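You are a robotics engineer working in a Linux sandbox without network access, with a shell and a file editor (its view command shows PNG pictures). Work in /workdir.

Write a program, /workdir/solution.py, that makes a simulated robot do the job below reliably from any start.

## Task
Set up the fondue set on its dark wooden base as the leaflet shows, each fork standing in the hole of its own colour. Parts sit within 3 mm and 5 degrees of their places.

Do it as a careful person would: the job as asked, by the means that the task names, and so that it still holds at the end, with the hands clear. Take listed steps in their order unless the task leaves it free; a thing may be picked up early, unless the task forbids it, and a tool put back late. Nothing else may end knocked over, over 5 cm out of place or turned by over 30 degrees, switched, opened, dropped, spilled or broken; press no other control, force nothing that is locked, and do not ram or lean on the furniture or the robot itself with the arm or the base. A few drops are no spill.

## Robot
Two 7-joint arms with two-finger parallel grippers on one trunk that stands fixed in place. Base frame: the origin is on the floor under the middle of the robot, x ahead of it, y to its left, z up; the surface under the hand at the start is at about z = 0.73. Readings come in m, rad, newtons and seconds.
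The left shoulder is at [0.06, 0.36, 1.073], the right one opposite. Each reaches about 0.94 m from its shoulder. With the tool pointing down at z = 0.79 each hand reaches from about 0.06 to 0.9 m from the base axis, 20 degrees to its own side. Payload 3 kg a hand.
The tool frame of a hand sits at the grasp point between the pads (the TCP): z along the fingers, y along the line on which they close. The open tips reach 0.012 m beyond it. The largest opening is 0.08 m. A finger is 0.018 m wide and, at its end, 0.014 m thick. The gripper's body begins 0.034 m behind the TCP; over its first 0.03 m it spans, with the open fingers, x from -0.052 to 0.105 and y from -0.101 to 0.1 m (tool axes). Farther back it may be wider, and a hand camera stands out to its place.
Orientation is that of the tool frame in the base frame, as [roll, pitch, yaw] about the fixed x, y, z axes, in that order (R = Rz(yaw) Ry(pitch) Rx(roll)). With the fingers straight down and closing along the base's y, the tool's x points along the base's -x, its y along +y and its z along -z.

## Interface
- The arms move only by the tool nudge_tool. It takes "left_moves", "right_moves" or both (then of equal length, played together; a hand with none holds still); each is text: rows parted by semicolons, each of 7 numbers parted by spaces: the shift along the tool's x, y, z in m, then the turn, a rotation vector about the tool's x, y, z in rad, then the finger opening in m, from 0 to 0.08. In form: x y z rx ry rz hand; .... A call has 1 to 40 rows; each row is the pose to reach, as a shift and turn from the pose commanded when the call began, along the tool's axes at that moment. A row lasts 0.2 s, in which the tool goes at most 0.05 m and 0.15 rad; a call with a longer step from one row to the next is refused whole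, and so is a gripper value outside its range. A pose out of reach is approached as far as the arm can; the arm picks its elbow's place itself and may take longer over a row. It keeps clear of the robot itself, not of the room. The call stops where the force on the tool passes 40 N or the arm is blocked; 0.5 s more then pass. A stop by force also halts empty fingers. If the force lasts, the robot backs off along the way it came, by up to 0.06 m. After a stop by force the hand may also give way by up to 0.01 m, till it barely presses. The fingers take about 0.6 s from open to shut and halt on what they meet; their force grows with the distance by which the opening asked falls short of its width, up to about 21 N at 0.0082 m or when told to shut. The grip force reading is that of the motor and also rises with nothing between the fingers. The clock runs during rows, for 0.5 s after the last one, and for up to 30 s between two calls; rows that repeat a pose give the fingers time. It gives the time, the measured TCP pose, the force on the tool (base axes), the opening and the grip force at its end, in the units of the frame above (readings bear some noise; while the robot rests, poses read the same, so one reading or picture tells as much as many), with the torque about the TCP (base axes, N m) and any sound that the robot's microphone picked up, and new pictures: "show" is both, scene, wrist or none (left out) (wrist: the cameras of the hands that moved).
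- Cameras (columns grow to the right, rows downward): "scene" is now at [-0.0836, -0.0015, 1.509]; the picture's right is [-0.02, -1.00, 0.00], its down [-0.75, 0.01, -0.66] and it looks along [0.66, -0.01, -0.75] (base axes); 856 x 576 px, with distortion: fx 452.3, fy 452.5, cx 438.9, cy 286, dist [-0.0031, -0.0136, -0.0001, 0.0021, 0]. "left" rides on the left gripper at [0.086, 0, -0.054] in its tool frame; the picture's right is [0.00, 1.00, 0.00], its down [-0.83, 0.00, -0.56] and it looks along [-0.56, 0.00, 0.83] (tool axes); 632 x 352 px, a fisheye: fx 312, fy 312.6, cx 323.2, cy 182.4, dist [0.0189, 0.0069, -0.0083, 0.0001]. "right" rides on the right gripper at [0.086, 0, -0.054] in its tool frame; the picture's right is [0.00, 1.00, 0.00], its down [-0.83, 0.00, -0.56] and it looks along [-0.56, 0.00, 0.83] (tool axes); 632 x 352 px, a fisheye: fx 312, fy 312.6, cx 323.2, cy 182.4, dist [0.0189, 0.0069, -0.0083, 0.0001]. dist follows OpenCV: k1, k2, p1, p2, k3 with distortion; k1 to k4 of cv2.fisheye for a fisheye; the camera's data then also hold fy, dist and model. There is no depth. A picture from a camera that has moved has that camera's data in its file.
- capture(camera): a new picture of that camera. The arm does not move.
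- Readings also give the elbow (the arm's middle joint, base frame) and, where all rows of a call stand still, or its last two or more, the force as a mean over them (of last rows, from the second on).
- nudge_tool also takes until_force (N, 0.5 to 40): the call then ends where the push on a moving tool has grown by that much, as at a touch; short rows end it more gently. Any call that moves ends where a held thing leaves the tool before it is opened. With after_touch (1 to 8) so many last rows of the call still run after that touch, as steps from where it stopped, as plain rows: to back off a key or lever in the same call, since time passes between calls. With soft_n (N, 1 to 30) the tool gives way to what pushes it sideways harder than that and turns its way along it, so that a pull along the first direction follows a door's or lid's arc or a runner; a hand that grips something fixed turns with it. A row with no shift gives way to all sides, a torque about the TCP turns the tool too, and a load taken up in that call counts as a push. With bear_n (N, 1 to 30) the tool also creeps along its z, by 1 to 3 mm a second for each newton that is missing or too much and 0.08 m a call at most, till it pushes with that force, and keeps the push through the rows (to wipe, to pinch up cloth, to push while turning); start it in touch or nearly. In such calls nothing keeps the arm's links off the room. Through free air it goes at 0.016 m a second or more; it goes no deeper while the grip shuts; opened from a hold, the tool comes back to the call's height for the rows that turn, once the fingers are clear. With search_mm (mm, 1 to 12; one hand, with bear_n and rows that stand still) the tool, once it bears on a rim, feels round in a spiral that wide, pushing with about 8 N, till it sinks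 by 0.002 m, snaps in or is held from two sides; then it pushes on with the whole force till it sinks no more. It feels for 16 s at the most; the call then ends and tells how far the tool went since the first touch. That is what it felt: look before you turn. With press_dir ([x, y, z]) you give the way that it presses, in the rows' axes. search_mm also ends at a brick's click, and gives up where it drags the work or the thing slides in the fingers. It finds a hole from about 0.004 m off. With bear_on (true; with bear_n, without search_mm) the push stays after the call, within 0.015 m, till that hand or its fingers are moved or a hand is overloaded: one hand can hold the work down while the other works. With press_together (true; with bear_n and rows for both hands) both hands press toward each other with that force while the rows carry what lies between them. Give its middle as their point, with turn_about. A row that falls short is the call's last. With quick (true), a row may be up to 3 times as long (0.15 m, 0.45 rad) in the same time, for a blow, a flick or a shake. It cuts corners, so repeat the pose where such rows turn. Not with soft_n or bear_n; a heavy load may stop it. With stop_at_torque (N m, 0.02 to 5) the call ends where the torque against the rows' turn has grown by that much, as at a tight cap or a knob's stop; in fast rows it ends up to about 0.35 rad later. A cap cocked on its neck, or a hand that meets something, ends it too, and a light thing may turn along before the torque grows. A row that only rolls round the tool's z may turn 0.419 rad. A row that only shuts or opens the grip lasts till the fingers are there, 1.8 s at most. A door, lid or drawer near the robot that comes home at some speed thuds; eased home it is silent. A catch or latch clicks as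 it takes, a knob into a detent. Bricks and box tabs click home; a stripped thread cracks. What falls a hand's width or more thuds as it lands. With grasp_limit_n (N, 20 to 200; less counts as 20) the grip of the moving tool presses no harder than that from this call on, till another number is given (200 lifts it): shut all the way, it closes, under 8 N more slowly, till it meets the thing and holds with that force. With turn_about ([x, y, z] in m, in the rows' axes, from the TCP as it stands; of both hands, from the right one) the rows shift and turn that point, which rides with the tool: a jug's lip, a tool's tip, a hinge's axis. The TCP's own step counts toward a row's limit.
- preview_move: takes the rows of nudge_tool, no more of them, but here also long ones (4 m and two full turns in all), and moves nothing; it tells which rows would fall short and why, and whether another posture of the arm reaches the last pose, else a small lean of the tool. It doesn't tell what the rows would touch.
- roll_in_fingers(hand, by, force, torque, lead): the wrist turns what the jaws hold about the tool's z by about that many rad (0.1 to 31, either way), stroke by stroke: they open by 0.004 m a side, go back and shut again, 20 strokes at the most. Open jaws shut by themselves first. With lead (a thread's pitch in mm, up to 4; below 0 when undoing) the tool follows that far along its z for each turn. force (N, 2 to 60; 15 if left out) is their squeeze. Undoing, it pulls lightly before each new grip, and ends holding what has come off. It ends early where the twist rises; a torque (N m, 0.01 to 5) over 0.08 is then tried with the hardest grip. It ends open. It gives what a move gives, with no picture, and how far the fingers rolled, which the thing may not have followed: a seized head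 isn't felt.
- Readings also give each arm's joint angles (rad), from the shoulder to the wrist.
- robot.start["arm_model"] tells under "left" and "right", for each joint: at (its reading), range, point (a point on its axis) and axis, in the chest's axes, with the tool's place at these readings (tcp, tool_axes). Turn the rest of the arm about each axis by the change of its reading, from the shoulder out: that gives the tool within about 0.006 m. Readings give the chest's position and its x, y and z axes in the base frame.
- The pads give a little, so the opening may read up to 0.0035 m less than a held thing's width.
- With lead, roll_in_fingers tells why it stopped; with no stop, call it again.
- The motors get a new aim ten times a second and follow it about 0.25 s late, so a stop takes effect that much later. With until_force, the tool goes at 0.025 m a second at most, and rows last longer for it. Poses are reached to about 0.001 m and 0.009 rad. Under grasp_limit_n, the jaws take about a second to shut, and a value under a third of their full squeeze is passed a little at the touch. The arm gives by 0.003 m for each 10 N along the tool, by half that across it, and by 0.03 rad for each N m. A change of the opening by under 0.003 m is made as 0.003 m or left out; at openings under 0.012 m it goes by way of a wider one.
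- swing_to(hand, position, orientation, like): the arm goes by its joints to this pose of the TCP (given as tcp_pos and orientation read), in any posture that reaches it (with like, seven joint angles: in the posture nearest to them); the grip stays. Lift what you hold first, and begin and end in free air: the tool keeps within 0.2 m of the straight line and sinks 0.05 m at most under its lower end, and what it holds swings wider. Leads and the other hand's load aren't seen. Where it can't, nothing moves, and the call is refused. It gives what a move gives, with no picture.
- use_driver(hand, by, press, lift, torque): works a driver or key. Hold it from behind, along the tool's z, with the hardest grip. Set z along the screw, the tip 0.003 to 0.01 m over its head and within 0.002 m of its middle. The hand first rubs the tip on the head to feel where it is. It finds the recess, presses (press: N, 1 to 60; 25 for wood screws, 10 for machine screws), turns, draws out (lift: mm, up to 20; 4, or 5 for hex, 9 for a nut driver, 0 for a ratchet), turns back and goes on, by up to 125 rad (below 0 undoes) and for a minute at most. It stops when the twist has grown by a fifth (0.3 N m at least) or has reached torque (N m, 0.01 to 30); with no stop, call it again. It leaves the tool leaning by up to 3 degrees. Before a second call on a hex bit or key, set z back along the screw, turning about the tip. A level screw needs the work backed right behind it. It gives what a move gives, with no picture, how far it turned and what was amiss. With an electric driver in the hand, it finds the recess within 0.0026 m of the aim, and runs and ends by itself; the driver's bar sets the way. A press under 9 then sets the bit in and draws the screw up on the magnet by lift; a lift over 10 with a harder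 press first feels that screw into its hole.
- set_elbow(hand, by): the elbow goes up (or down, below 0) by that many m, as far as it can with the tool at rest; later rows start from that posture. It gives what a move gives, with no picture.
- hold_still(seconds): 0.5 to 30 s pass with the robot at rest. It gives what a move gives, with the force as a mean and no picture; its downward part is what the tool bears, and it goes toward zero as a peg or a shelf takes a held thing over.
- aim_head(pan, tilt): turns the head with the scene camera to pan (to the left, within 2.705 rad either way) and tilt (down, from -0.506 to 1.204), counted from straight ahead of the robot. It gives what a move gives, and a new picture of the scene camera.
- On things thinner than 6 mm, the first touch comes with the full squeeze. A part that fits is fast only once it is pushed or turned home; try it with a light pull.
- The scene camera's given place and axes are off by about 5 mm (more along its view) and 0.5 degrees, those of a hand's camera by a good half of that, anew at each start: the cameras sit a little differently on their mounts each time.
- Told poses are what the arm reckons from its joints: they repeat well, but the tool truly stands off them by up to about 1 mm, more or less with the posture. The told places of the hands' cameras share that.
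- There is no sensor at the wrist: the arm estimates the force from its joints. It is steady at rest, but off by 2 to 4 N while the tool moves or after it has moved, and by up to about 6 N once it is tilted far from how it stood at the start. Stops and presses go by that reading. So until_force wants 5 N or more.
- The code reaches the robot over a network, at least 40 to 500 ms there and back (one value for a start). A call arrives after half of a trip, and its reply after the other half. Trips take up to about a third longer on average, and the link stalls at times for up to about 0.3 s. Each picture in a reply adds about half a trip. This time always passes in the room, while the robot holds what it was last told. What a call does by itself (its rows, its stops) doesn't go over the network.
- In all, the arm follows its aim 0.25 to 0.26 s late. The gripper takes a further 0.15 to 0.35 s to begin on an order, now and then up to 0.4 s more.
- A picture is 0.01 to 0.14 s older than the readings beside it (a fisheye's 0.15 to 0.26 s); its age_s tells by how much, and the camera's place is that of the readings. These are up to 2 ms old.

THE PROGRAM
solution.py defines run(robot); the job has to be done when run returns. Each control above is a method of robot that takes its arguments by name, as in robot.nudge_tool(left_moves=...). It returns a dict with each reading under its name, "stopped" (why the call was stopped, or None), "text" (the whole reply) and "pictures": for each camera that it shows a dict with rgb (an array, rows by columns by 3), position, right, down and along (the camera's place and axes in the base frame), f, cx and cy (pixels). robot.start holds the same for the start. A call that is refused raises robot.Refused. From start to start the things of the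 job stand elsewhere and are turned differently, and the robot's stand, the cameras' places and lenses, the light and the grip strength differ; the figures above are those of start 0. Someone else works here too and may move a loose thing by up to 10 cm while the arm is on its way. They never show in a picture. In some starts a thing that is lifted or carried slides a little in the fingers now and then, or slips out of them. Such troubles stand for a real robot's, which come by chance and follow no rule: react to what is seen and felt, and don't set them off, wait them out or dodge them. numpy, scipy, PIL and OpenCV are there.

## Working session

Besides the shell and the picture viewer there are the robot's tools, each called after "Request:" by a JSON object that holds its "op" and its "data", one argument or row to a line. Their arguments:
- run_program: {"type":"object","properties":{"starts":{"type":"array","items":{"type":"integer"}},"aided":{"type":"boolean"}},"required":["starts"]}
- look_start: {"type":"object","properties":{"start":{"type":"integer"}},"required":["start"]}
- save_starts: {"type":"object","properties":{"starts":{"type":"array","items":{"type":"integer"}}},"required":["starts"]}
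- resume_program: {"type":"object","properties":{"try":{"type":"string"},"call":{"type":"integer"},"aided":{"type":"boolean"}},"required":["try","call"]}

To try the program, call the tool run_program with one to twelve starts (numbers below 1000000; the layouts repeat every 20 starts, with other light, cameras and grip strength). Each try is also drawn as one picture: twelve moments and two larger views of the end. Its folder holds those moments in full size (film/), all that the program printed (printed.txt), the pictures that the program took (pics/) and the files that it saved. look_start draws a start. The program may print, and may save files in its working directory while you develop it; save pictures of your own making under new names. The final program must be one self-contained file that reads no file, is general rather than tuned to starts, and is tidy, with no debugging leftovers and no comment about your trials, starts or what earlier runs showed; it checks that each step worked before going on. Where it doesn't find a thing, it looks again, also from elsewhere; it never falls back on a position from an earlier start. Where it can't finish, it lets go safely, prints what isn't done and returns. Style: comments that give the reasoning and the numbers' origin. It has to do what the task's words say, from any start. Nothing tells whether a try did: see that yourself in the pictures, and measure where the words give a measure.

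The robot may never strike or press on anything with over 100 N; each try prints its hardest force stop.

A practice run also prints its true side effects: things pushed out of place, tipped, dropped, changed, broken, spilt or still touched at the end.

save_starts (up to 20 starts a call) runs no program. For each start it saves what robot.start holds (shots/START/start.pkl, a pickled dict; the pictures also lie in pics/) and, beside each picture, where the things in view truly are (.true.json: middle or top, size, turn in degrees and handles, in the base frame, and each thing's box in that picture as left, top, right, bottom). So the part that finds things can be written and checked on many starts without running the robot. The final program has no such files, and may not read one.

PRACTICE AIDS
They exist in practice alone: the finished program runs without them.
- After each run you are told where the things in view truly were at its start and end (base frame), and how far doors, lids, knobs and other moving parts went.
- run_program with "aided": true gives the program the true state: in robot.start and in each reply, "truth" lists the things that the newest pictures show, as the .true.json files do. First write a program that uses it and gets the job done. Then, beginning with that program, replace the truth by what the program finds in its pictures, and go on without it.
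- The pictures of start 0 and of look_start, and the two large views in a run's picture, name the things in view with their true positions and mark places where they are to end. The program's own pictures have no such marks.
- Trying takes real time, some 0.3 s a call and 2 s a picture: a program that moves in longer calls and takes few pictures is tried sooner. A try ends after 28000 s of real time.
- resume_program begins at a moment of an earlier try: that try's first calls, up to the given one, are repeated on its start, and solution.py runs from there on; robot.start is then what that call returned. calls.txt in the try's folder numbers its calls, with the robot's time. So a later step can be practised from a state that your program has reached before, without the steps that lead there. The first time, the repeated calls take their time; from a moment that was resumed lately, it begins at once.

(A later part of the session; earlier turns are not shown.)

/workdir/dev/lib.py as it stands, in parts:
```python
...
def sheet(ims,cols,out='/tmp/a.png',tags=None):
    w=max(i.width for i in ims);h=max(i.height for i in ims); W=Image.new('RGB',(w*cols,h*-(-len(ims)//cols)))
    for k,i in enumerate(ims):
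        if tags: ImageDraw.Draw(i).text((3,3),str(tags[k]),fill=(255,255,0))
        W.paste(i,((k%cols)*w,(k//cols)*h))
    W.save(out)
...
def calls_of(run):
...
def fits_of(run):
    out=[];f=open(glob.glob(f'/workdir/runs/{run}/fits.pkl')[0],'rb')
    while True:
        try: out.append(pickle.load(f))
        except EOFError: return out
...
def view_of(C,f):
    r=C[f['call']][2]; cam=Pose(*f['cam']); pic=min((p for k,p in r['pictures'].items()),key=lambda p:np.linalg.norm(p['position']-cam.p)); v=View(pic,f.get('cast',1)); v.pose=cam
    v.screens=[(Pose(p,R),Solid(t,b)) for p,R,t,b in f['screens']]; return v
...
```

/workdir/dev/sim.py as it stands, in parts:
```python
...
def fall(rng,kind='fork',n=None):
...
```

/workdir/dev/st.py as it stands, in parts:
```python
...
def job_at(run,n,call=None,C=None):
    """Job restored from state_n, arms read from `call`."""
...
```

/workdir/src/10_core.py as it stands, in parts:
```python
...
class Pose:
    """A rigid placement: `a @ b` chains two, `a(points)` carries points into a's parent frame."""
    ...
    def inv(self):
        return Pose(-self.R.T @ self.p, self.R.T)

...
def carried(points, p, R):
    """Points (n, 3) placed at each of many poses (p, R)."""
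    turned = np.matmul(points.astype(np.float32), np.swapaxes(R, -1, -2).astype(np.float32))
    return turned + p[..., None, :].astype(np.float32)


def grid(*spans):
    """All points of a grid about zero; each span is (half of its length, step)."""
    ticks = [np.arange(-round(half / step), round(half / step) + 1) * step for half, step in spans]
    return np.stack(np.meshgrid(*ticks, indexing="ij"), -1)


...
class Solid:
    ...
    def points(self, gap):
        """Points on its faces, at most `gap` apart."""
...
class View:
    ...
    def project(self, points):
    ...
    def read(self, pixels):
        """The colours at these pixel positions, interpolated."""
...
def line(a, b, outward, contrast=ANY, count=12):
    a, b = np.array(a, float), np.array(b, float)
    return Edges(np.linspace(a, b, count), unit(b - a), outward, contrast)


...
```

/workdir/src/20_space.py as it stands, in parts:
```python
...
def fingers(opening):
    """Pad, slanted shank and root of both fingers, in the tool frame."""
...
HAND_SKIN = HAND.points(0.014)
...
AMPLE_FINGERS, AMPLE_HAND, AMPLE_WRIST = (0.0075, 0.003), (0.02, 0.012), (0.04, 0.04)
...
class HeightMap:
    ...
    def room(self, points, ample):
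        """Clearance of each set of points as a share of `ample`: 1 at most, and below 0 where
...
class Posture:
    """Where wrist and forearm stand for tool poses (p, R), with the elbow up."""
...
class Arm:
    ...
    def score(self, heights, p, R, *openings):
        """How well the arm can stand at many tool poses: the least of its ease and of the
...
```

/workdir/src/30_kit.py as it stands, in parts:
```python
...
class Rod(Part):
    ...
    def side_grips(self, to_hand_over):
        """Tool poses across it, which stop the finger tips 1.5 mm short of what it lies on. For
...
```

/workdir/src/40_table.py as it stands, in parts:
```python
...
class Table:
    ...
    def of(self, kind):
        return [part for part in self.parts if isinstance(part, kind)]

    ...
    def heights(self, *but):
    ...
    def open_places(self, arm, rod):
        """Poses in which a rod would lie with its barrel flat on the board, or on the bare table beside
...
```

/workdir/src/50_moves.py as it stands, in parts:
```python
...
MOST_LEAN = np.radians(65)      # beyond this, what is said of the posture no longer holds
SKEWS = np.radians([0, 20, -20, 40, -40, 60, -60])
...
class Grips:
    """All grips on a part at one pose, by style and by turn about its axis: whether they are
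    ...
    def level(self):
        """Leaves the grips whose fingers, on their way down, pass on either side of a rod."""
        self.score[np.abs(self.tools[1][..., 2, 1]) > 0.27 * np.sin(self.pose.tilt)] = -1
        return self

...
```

View /tmp/a.png

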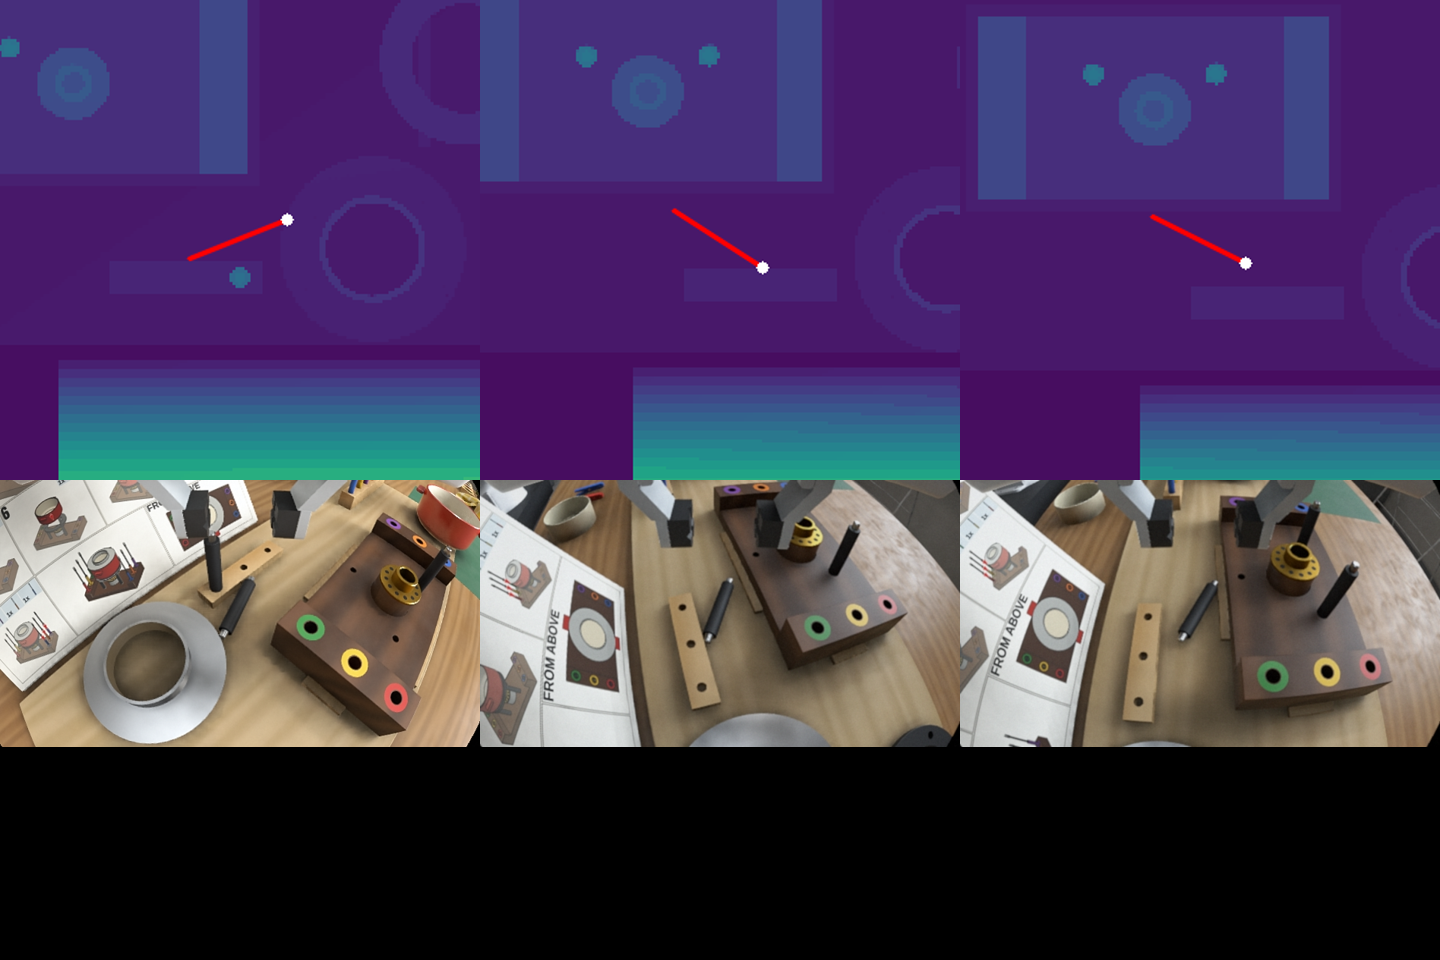

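```bash
cd /workdir && cat > /tmp/t5.py <<'E'
exec(open('/workdir/dev/st.py').read())
def comps(arm,H,p,R,op,w):
    P=Posture(arm,p,R); out=[P.ease]
    for skin,ample in ((fingers(op).points(.007),AMPLE_FINGERS),(fingers(w).points(.007),AMPLE_FINGERS),(HAND_SKIN,AMPLE_HAND),(None,AMPLE_WRIST)):
        pts=P.skin() if skin is None else carried(skin,p,R); out.append(H.room(pts,ample))
    return np.array(out)
for run,n,call in (('038_start416',96,99),('038_start439',119,121),('038_start439',135,131)):
    s,C=job_at(run,n,call); T=s.table; F=fits_of(run)
    rod=[p for p in T.of(Leg) if p.fallen or p.lost][0]
    f=[f for f in F if f['call']==call and f['name']=='leg'][-1]; pose=Pose(*f['pose']); rod.pose=T.base.inv()@pose; rod.lost=False; rod.located=True
    H=T.heights(rod); print(run,call)
    for arm in s.arms:
        rows=[]
        sg=rod.side_grips(False)
        for skew in SKEWS:
            g=Grips(arm,H,rod,pose,side_grips=sg,skew=skew); p,R=g.tools
            ok=(np.abs(R[...,2,1])<.27)&(-R[...,2,2]>np.cos(MOST_LEAN))
            c=comps(arm,H,p[ok]+.002*Z,R[ok],g.opening,np.mean(rod.widths)); idx=np.argwhere(ok); g.level()
            for k in np.argsort(-c.min(0))[:1]:
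                i,j=idx[k]; print('  ',arm.side,'skew %3.0f'%np.degrees(skew),'z %2.0f'%(sg[i].p[2]*1e3),'lean %3.0f'%np.degrees(np.arccos(-R[i,j,2,2])),'roll %.2f'%R[i,j,2,1],'ease,open,shut,hand,wrist',c[:,k].round(2),'score %.2f'%g.score.max())
        print('   places',len(T.open_places(arm,rod)))
E
timeout 500 python3 /tmp/t5.py
```

```text
038_start416 99
   left skew   0 z  8 lean   1 roll -0.00 ease,open,shut,hand,wrist [-1.55 -1.28 -1.28  0.33  0.22] score -0.02
   left skew  20 z  8 lean  16 roll -0.01 ease,open,shut,hand,wrist [-0.06 -1.27 -1.29 -1.21 -0.77] score -0.01
   left skew -20 z 68 lean  38 roll -0.24 ease,open,shut,hand,wrist [ 0.98 -1.28 -1.9  -1.52  1.  ] score -0.00
   left skew  40 z 28 lean   1 roll -0.01 ease,open,shut,hand,wrist [-0.95 -1.28 -1.28 -0.35 -0.1 ] score -0.00
   left skew -40 z 68 lean  36 roll -0.09 ease,open,shut,hand,wrist [ 0.57 -1.87 -2.08 -1.89  1.  ] score -0.00
   left skew  60 z 28 lean   8 roll -0.14 ease,open,shut,hand,wrist [-0.35 -0.45  0.12 -0.46 -0.04] score -0.03
   left skew -60 z 48 lean  15 roll 0.01 ease,open,shut,hand,wrist [-1.83 -1.28  0.33 -1.97  0.67] score -0.01
   places 0
   right skew   0 z  8 lean  16 roll -0.13 ease,open,shut,hand,wrist [ 1.   -0.58 -0.94 -0.91  1.  ] score -0.03
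   right skew  20 z  8 lean  28 roll 0.24 ease,open,shut,hand,wrist [ 1.   -0.81 -0.58 -0.86  1.  ] score -0.15
   right skew -20 z  8 lean  28 roll -0.12 ease,open,shut,hand,wrist [ 1.   -0.62 -0.65  0.37  1.  ] score -0.03
   right skew  40 z 28 lean   8 roll -0.11 ease,open,shut,hand,wrist [ 1.   -0.81 -0.8  -0.33  1.  ] score -0.01
   right skew -40 z  8 lean  36 roll -0.19 ease,open,shut,hand,wrist [ 1.   -0.91 -0.03 -0.88  1.  ] score -0.07
   right skew  60 z 28 lean   8 roll -0.14 ease,open,shut,hand,wrist [ 1.   -0.45  0.12 -0.46  0.8 ] score -0.01
   right skew -60 z 28 lean  15 roll 0.01 ease,open,shut,hand,wrist [ 1.   -1.23 -1.28 -1.67  1.  ] score -0.02
   places 7
038_start439 121
   left skew   0 z 68 lean  17 roll 0.13 ease,open,shut,hand,wrist [ 1.   -0.49 -0.15  0.61  0.29] score -0.05
   left skew  20 z 48 lean   0 roll -0.00 ease,open,shut,hand,wrist [1.   0.33 0.75 0.27 0.95] score -0.05
   left skew -20 z 48 lean  15 roll 0.00 ease,open,shut,hand,wrist [1.   0.33 0.76 0.09 0.09] score -0.01
   left skew  40 z 48 lean   0 roll -0.00 ease,open,shut,hand,wrist [1.   0.73 0.74 0.27 0.95] score -0.00
   left skew -40 z 68 lean  15 roll 0.00 ease,open,shut,hand,wrist [1.   0.3  0.67 0.35 0.24] score -0.06
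   left skew  60 z 48 lean   0 roll -0.00 ease,open,shut,hand,wrist [1.   0.72 0.74 1.   0.95] score -0.02
   left skew -60 z 48 lean   0 roll 0.00 ease,open,shut,hand,wrist [1.   0.72 0.74 0.78 0.95] score -0.04
   places 0
   right skew   0 z 68 lean  31 roll -0.13 ease,open,shut,hand,wrist [ 1.   -0.5  -0.16  0.34  1.  ] score -0.00
   right skew  20 z 48 lean   0 roll -0.00 ease,open,shut,hand,wrist [0.51 0.33 0.75 0.27 0.95] score -0.01
   right skew -20 z 68 lean  14 roll -0.12 ease,open,shut,hand,wrist [-0.34 -0.32 -0.01  0.89  1.  ] score -0.00
   right skew  40 z 48 lean   0 roll -0.00 ease,open,shut,hand,wrist [0.51 0.73 0.74 0.27 0.95] score -0.02
   right skew -40 z 48 lean   0 roll 0.00 ease,open,shut,hand,wrist [ 0.51  0.73  0.74 -0.39  0.95] score -0.04
   right skew  60 z 68 lean   0 roll -0.00 ease,open,shut,hand,wrist [0.67 0.69 0.71 0.67 1.  ] score -0.02
   right skew -60 z 48 lean   0 roll 0.00 ease,open,shut,hand,wrist [0.51 0.72 0.74 0.78 0.95] score -0.02
   places 7
038_start439 131
   left skew   0 z 28 lean  15 roll -0.00 ease,open,shut,hand,wrist [ 1.   -0.21  0.33 -0.18  0.4 ] score -0.02
   left skew  20 z 28 lean   0 roll -0.00 ease,open,shut,hand,wrist [1.   0.33 0.75 0.27 1.  ] score -0.02
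   left skew -20 z 28 lean   0 roll 0.00 ease,open,shut,hand,wrist [1.   0.33 0.75 0.27 1.  ] score -0.09
   left skew  40 z 28 lean   0 roll -0.00 ease,open,shut,hand,wrist [1.   0.67 0.75 0.27 1.  ] score -0.01
   left skew -40 z 28 lean  15 roll 0.00 ease,open,shut,hand,wrist [ 1.    0.33  0.77  0.35 -0.04] score -0.07
   left skew  60 z  8 lean   0 roll -0.00 ease,open,shut,hand,wrist [1.   0.75 0.77 0.67 0.67] score 0.10
   left skew -60 z  8 lean   0 roll 0.00 ease,open,shut,hand,wrist [1.   0.75 0.77 0.67 0.67] score 0.33
   places 0
   right skew   0 z 28 lean  15 roll 0.00 ease,open,shut,hand,wrist [-0.16 -0.21  0.33 -0.18  1.  ] score -0.01
   right skew  20 z 28 lean   0 roll -0.00 ease,open,shut,hand,wrist [0.57 0.33 0.75 0.27 1.  ] score -0.01
   right skew -20 z 28 lean  14 roll -0.12 ease,open,shut,hand,wrist [-0.29 -0.29  0.02  0.82  1.  ] score -0.01
   right skew  40 z 28 lean   0 roll -0.00 ease,open,shut,hand,wrist [0.57 0.67 0.75 0.27 1.  ] score -0.02
   right skew -40 z 28 lean   0 roll 0.00 ease,open,shut,hand,wrist [ 0.57  0.67  0.75 -0.39  1.  ] score -0.02
   right skew  60 z  8 lean   0 roll -0.00 ease,open,shut,hand,wrist [0.43 0.75 0.77 0.67 0.95] score -0.02
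   right skew -60 z  8 lean   0 roll 0.00 ease,open,shut,hand,wrist [0.43 0.75 0.77 0.67 0.95] score -0.02
   places 7
```

```bash
cd /workdir && cat dev/t_drag.py; echo ------; cat dev/sim.py | cut -c1-260; ls -la dev/*.pkl /tmp/*.pkl 2>/dev/null | head -20
```

```text
exec(open('/workdir/dev/sim.py').read())
L=[c for a in args for c in pickle.load(open(a,'rb')) if c[2]=='none']
for i,(n,k,kind,p,R) in enumerate(L):
    job,f=restore(n,k,p,R); T=job.table; t0=time.time(); pl=job.plan(f); out=['%s %s %s'%(f.name,mm(f.pose.p,0),mm(f.pose(f.height*Z),0))]
    if pl.score>0: continue
    t1=time.time(); d=plan_drag(job.arms,T.heights(f),f,T.base@f.pose); t2=time.time()
    if d:
        f.pose=f.pose.shifted(d[2]@T.base.R); pl=job.plan(f); out.append('DRAG %s %s %s -> %.2f'%(d[0].side,'pad' if abs(d[1].R[2,1])<.01 else 'EDGE',mm(d[2]@T.base.R,0),pl.score))
    else:
        def stand(q,place):
            seat,q.seat=q.seat,place; pl=job.plan(q); out.append('%s:%.2f'%(q.name[:2],pl.score)); q.pose=place; q.seat=seat
        job.stand=stand; out.append('apart %s'%job.take_apart(f))
    print(i,n,k,' '.join(out),'%.0fs'%(t2-t1),flush=True)
------
# My own rough rigid-body model of the scene (sizes from src/30_kit.py), to get likely resting poses.
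import sys; args=sys.argv[1:]; __name__='x'
exec(open('/workdir/dev/t_plan.py').read()); exec(open('/workdir/dev/st.py').read().split('\n',1)[1])
import mujoco
def _v(a): return ' '.join('%.6f'%x for x in np.ravel(a))
def _q(R): return np.roll(Rotation.from_matrix(R).as_quat(),1)
def gbox(lo,hi,ex=''): lo,hi=np.array(lo),np.array(hi); return f'<geom type="box" pos="{_v((lo+hi)/2)}" size="{_v((hi-lo)/2)}" {ex}/>'
def geoms(s):
    out=[gbox(*b) for b in s.boxes]
    if isinstance(s,Fork):
        return f'<geom type="cylinder" size=".0052 .044" pos="0 0 .044" density="1200"/><geom type="capsule" size=".002" fromto="0 0 .088 0 0 .165" density="7800"/>'+''.join(f'<geom type="capsule" size=".0012" fromto="{k*.003} 0 .175 {k*.003} 0 .193" density="
    for r0,r1,z0,z1 in s.tubes:
        if r0==0: out.append(f'<geom type="cylinder" size="{r1} {(z1-z0)/2}" pos="0 0 {(z0+z1)/2}"/>')
        else:
            for a in np.arange(24)*np.pi/12: out.append(f'<geom type="box" size="{(r1-r0)/2} {r1*np.tan(np.pi/24)} {(z1-z0)/2}" pos="{_v((r0+r1)/2*heading(a)+(z0+z1)/2*Z)}" euler="0 0 {a}"/>')
    return ''.join(out)
def body(s,pose,ex=''): return f'<body pos="{_v(pose.p)}" quat="{_v(_q(pose.R))}">{ex}{geoms(s)}</body>'
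def scene(T,part,pose,extra='',mu=.6):
    """world frame"""
    fixed=body(FIXTURES,T.base)+body(LEAFLET,T.base@T.leaflet)+''.join(body(p,T.base@p.pose) for p in T.standing(part))
    m=mujoco.MjModel.from_xml_string(f'<mujoco><compiler angle="radian"/><option timestep=".001" cone="elliptic" integrator="implicitfast"/><default><geom condim="6" friction="{mu} .003 .0002" solref=".004 1"/></default><worldbody><geom type="plane" size="2 2 
    return m,mujoco.MjData(m)
def pose_in(d): return Pose(d.qpos[:3].copy(),Rotation.from_quat(np.roll(d.qpos[3:7],-1)).as_matrix())
def settle(m,d,t=4):
    for i in range(int(t/.1)):
        mujoco.mj_step(m,d,100)
        if i>8 and np.abs(d.qvel).max()<.003: break
    return pose_in(d)
def fall(rng,kind='fork',n=None):
    n=int(rng.integers(20)) if n is None else n; job=job_of(n); T=job.table
    k=8+int(rng.integers(6)) if kind=='fork' else 2+int(rng.integers(3)) if kind=='leg' else dict(cup=0,crown=1,ring=5,pot=6,collar=7)[kind]
    for p in job.steps[:k]: p.pose=p.seat
    f=job.steps[k]; pl=job.plan(f)
    if pl.score<=0: return fall(rng,kind)
    arm=pl.arm; old=arm.pose; ih=pl.tool.inv()@pl.source; f.pose=None; up=(f.sink+.03)*Z; arm.pose=pl.tool.shifted(up); arm.width=.008
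    P=[r@ih for r in [arm.pose]+plan_route(arm,T.heights(),pl.target.shifted(up)@ih.inv(),ih(f.skin)-.015*arm.pose.R[2])]; arm.pose=old; arm.width=.08
    i=rng.integers(len(P)-1); pose=P[i].toward(P[i+1],rng.random()).shifted(-.015*Z); pose.R=rot(rng.normal(size=3)*.02)@pose.R
    m,d=scene(T,f,pose); d.qvel[:3]=(P[i+1].p-P[i].p)/.2; pose=settle(m,d)
    f.pose=T.base.inv()@pose; f.fallen=f.askew=f.located=isinstance(f,Rod)
    return n,k,job,f
def restore(n,k,p,R):
    job=job_of(n)
    for q in job.steps[:k]: q.pose=q.seat
    f=job.steps[k]; f.pose=Pose(p,R); f.fallen=f.askew=f.located=isinstance(f,Rod); f.dropped_at=f.pose; return job,f
def classify(job,f):
    T=job.table; pl=job.plan(f)
    kind='none' if pl.score<=0 else 'hand' if pl.to_hand_over else 'lay' if pl.sideways else 'direct'
    if kind=='none':
        near=sorted((q for q in T.of(Fork) if q is not f),key=lambda q:np.linalg.norm(q.pose.p-f.pose.p))[:3]
        if job.plan(f,near).score>.3: kind='room'
    return kind,pl
if 'run' in args:
  rng=np.random.default_rng(int(args[0])); count={}; all_=[]
  for trial in range(int(args[1])):
    n,k,job,f=fall(rng,args[2]); T=job.table; t0=time.time(); kind,pl=classify(job,f)
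    count[kind]=count.get(kind,0)+1
    if kind=='none': print(trial,n,k,kind,'%.2f'%pl.score,mm(f.pose.p,0),mm(f.pose(f.height*Z),0),'tilt %.0f'%(np.degrees(f.pose.tilt)),'%.0fs'%(time.time()-t0),flush=True)
    all_.append((n,k,kind,f.pose.p,f.pose.R))
  print(count); pickle.dump(all_,open('/workdir/dev/fall_%s_%s.pkl'%(args[2],args[0]),'wb'))
-rw-r--r-- 1 agent agent   197441 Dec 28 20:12 /tmp/R.pkl
-rw-r--r-- 1 agent agent     2006 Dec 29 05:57 /tmp/bad1.pkl
-rw-r--r-- 1 agent agent      817 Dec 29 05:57 /tmp/bad2.pkl
-rw-r--r-- 1 agent agent     1657 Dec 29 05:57 /tmp/bad3.pkl
-rw-r--r-- 1 agent agent     1634 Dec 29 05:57 /tmp/bad4.pkl
-rw-r--r-- 1 agent agent    12962 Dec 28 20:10 /tmp/bases.pkl
-rw-r--r-- 1 agent agent 79913662 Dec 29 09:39 /tmp/leaf.pkl
-rw-r--r-- 1 agent agent      293 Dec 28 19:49 /tmp/mounts6.pkl
-rw-r--r-- 1 agent agent   116430 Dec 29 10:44 /tmp/wb.pkl
-rw-r--r-- 1 agent agent     6814 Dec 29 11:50 dev/fall_collar_3.pkl
-rw-r--r-- 1 agent agent     6809 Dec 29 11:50 dev/fall_crown_3.pkl
-rw-r--r-- 1 agent agent     6814 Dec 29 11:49 dev/fall_cup_3.pkl
-rw-r--r-- 1 agent agent    15226 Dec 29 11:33 dev/fall_fork_1.pkl
-rw-r--r-- 1 agent agent    11833 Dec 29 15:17 dev/fall_leg_12.pkl
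-rw-r--r-- 1 agent agent    11822 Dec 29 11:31 dev/fall_leg_2.pkl
-rw-r--r-- 1 agent agent     6814 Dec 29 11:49 dev/fall_pot_3.pkl
-rw-r--r-- 1 agent agent     6809 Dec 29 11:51 dev/fall_ring_3.pkl
```

```bash
cd /workdir && cat > /tmp/gen.py <<'E'
exec(open('/workdir/dev/sim.py').read())
rng=np.random.default_rng(int(args[0])); out=[]
for i in range(int(args[1])):
    n,k,job,f=fall(rng,args[2]); out.append((n,k,'?',f.pose.p,f.pose.R))
pickle.dump(out,open('/workdir/dev/pool_%s.pkl'%args[2],'wb'))
E
(OMP_NUM_THREADS=1 timeout 560 python3 /tmp/gen.py 21 120 leg > /tmp/g1.txt 2>&1 &) ; (OMP_NUM_THREADS=1 timeout 560 python3 /tmp/gen.py 22 160 fork > /tmp/g2.txt 2>&1 &)
cat > /tmp/t6.py <<'E'
exec(open('/workdir/dev/st.py').read())
ims=[]
for run,calls in (('038_start439',(131,137)),('038_start416',(98,)),('038_start404',(12,))):
    C=calls_of(run); F=fits_of(run)
    for call in calls:
        b=[f for f in F if f['name']=='base' and f['call']<=call][-1]; base=Pose(*b['pose'])
        f=[f for f in F if f['call']<=call][-1]; v=view_of(C,f)
        g=grid((.13,.0005),(.19,.0005),(0,1))[:,:,0][::-1,:,[1,0,2]]+(0,.06,.006)
        im=Image.fromarray(np.clip(v.read(v.project(base(g)))*1.3,0,255).astype(np.uint8)); D=ImageDraw.Draw(im)
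        px=lambda x,y:((x+.19)/.0005,(.19-y)/.0005)
        for x in np.arange(-.16,.17,.02): D.line([px(x,.083),px(x,.087)],fill=(255,0,255)); D.text(px(x-.005,.1),'%d'%round(x*1e3),fill=(0,0,255))
        for y in np.arange(-.06,.07,.02):
            for x in (-.155,.155): D.line([px(x-.002,y),px(x+.002,y)],fill=(255,0,255))
        D.rectangle([px(-.158,.175),px(-.032,.149)],outline=(0,255,0)); ims.append(im)
sheet(ims,2)
E
python3 /tmp/t6.py
```

```text
(no output)
```

```bash
cd /workdir; ls; cat /tmp/g1.txt /tmp/g2.txt 2>/dev/null | tail; ls -la dev/*.pkl; ls /tmp/*.py; wc -l src/*.py; ps aux | grep python | head
```

```text
__pycache__
dev
pics
runs
shots
solution.py
src
src_ctx10
src_ctx11
src_ctx12
src_ctx13
src_ctx14
src_ctx15
src_ctx16
src_ctx5
src_ctx6
src_ctx8
src_ctx9
start0
tools_truth.py
-rw-r--r-- 1 agent agent  6814 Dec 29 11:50 dev/fall_collar_3.pkl
-rw-r--r-- 1 agent agent  6809 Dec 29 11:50 dev/fall_crown_3.pkl
-rw-r--r-- 1 agent agent  6814 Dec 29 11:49 dev/fall_cup_3.pkl
-rw-r--r-- 1 agent agent 15226 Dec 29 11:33 dev/fall_fork_1.pkl
-rw-r--r-- 1 agent agent 11833 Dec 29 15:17 dev/fall_leg_12.pkl
-rw-r--r-- 1 agent agent 11822 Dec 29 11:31 dev/fall_leg_2.pkl
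-rw-r--r-- 1 agent agent  6814 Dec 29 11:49 dev/fall_pot_3.pkl
-rw-r--r-- 1 agent agent  6809 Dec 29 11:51 dev/fall_ring_3.pkl
-rw-r--r-- 1 agent agent 26844 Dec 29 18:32 dev/pool_fork.pkl
-rw-r--r-- 1 agent agent 20164 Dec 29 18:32 dev/pool_leg.pkl
/tmp/c.py
/tmp/d.py
/tmp/e.py
/tmp/e1.py
/tmp/e2.py
/tmp/e3.py
/tmp/e4.py
/tmp/e5.py
/tmp/e6.py
/tmp/e7.py
/tmp/e8.py
/tmp/e9.py
/tmp/ed.py
/tmp/el.py
/tmp/f.py
/tmp/ff.py
/tmp/g.py
/tmp/gen.py
/tmp/h.py
/tmp/h2.py
/tmp/h3.py
/tmp/h4.py
/tmp/h5.py
/tmp/lowf.py
/tmp/pf.py
/tmp/r.py
/tmp/r19.py
/tmp/show.py
/tmp/t.py
/tmp/t1.py
/tmp/t2.py
/tmp/t3.py
/tmp/t4.py
/tmp/t5.py
/tmp/t6.py
/tmp/t7.py
/tmp/v.py
/tmp/z.py
   492 src/10_core.py
   314 src/20_space.py
   444 src/30_kit.py
   407 src/40_table.py
   293 src/50_moves.py
   656 src/60_job.py
  2606 total
agent    12072  0.0  0.0   4320  2628 ?        S    18:34   0:00 grep python
```

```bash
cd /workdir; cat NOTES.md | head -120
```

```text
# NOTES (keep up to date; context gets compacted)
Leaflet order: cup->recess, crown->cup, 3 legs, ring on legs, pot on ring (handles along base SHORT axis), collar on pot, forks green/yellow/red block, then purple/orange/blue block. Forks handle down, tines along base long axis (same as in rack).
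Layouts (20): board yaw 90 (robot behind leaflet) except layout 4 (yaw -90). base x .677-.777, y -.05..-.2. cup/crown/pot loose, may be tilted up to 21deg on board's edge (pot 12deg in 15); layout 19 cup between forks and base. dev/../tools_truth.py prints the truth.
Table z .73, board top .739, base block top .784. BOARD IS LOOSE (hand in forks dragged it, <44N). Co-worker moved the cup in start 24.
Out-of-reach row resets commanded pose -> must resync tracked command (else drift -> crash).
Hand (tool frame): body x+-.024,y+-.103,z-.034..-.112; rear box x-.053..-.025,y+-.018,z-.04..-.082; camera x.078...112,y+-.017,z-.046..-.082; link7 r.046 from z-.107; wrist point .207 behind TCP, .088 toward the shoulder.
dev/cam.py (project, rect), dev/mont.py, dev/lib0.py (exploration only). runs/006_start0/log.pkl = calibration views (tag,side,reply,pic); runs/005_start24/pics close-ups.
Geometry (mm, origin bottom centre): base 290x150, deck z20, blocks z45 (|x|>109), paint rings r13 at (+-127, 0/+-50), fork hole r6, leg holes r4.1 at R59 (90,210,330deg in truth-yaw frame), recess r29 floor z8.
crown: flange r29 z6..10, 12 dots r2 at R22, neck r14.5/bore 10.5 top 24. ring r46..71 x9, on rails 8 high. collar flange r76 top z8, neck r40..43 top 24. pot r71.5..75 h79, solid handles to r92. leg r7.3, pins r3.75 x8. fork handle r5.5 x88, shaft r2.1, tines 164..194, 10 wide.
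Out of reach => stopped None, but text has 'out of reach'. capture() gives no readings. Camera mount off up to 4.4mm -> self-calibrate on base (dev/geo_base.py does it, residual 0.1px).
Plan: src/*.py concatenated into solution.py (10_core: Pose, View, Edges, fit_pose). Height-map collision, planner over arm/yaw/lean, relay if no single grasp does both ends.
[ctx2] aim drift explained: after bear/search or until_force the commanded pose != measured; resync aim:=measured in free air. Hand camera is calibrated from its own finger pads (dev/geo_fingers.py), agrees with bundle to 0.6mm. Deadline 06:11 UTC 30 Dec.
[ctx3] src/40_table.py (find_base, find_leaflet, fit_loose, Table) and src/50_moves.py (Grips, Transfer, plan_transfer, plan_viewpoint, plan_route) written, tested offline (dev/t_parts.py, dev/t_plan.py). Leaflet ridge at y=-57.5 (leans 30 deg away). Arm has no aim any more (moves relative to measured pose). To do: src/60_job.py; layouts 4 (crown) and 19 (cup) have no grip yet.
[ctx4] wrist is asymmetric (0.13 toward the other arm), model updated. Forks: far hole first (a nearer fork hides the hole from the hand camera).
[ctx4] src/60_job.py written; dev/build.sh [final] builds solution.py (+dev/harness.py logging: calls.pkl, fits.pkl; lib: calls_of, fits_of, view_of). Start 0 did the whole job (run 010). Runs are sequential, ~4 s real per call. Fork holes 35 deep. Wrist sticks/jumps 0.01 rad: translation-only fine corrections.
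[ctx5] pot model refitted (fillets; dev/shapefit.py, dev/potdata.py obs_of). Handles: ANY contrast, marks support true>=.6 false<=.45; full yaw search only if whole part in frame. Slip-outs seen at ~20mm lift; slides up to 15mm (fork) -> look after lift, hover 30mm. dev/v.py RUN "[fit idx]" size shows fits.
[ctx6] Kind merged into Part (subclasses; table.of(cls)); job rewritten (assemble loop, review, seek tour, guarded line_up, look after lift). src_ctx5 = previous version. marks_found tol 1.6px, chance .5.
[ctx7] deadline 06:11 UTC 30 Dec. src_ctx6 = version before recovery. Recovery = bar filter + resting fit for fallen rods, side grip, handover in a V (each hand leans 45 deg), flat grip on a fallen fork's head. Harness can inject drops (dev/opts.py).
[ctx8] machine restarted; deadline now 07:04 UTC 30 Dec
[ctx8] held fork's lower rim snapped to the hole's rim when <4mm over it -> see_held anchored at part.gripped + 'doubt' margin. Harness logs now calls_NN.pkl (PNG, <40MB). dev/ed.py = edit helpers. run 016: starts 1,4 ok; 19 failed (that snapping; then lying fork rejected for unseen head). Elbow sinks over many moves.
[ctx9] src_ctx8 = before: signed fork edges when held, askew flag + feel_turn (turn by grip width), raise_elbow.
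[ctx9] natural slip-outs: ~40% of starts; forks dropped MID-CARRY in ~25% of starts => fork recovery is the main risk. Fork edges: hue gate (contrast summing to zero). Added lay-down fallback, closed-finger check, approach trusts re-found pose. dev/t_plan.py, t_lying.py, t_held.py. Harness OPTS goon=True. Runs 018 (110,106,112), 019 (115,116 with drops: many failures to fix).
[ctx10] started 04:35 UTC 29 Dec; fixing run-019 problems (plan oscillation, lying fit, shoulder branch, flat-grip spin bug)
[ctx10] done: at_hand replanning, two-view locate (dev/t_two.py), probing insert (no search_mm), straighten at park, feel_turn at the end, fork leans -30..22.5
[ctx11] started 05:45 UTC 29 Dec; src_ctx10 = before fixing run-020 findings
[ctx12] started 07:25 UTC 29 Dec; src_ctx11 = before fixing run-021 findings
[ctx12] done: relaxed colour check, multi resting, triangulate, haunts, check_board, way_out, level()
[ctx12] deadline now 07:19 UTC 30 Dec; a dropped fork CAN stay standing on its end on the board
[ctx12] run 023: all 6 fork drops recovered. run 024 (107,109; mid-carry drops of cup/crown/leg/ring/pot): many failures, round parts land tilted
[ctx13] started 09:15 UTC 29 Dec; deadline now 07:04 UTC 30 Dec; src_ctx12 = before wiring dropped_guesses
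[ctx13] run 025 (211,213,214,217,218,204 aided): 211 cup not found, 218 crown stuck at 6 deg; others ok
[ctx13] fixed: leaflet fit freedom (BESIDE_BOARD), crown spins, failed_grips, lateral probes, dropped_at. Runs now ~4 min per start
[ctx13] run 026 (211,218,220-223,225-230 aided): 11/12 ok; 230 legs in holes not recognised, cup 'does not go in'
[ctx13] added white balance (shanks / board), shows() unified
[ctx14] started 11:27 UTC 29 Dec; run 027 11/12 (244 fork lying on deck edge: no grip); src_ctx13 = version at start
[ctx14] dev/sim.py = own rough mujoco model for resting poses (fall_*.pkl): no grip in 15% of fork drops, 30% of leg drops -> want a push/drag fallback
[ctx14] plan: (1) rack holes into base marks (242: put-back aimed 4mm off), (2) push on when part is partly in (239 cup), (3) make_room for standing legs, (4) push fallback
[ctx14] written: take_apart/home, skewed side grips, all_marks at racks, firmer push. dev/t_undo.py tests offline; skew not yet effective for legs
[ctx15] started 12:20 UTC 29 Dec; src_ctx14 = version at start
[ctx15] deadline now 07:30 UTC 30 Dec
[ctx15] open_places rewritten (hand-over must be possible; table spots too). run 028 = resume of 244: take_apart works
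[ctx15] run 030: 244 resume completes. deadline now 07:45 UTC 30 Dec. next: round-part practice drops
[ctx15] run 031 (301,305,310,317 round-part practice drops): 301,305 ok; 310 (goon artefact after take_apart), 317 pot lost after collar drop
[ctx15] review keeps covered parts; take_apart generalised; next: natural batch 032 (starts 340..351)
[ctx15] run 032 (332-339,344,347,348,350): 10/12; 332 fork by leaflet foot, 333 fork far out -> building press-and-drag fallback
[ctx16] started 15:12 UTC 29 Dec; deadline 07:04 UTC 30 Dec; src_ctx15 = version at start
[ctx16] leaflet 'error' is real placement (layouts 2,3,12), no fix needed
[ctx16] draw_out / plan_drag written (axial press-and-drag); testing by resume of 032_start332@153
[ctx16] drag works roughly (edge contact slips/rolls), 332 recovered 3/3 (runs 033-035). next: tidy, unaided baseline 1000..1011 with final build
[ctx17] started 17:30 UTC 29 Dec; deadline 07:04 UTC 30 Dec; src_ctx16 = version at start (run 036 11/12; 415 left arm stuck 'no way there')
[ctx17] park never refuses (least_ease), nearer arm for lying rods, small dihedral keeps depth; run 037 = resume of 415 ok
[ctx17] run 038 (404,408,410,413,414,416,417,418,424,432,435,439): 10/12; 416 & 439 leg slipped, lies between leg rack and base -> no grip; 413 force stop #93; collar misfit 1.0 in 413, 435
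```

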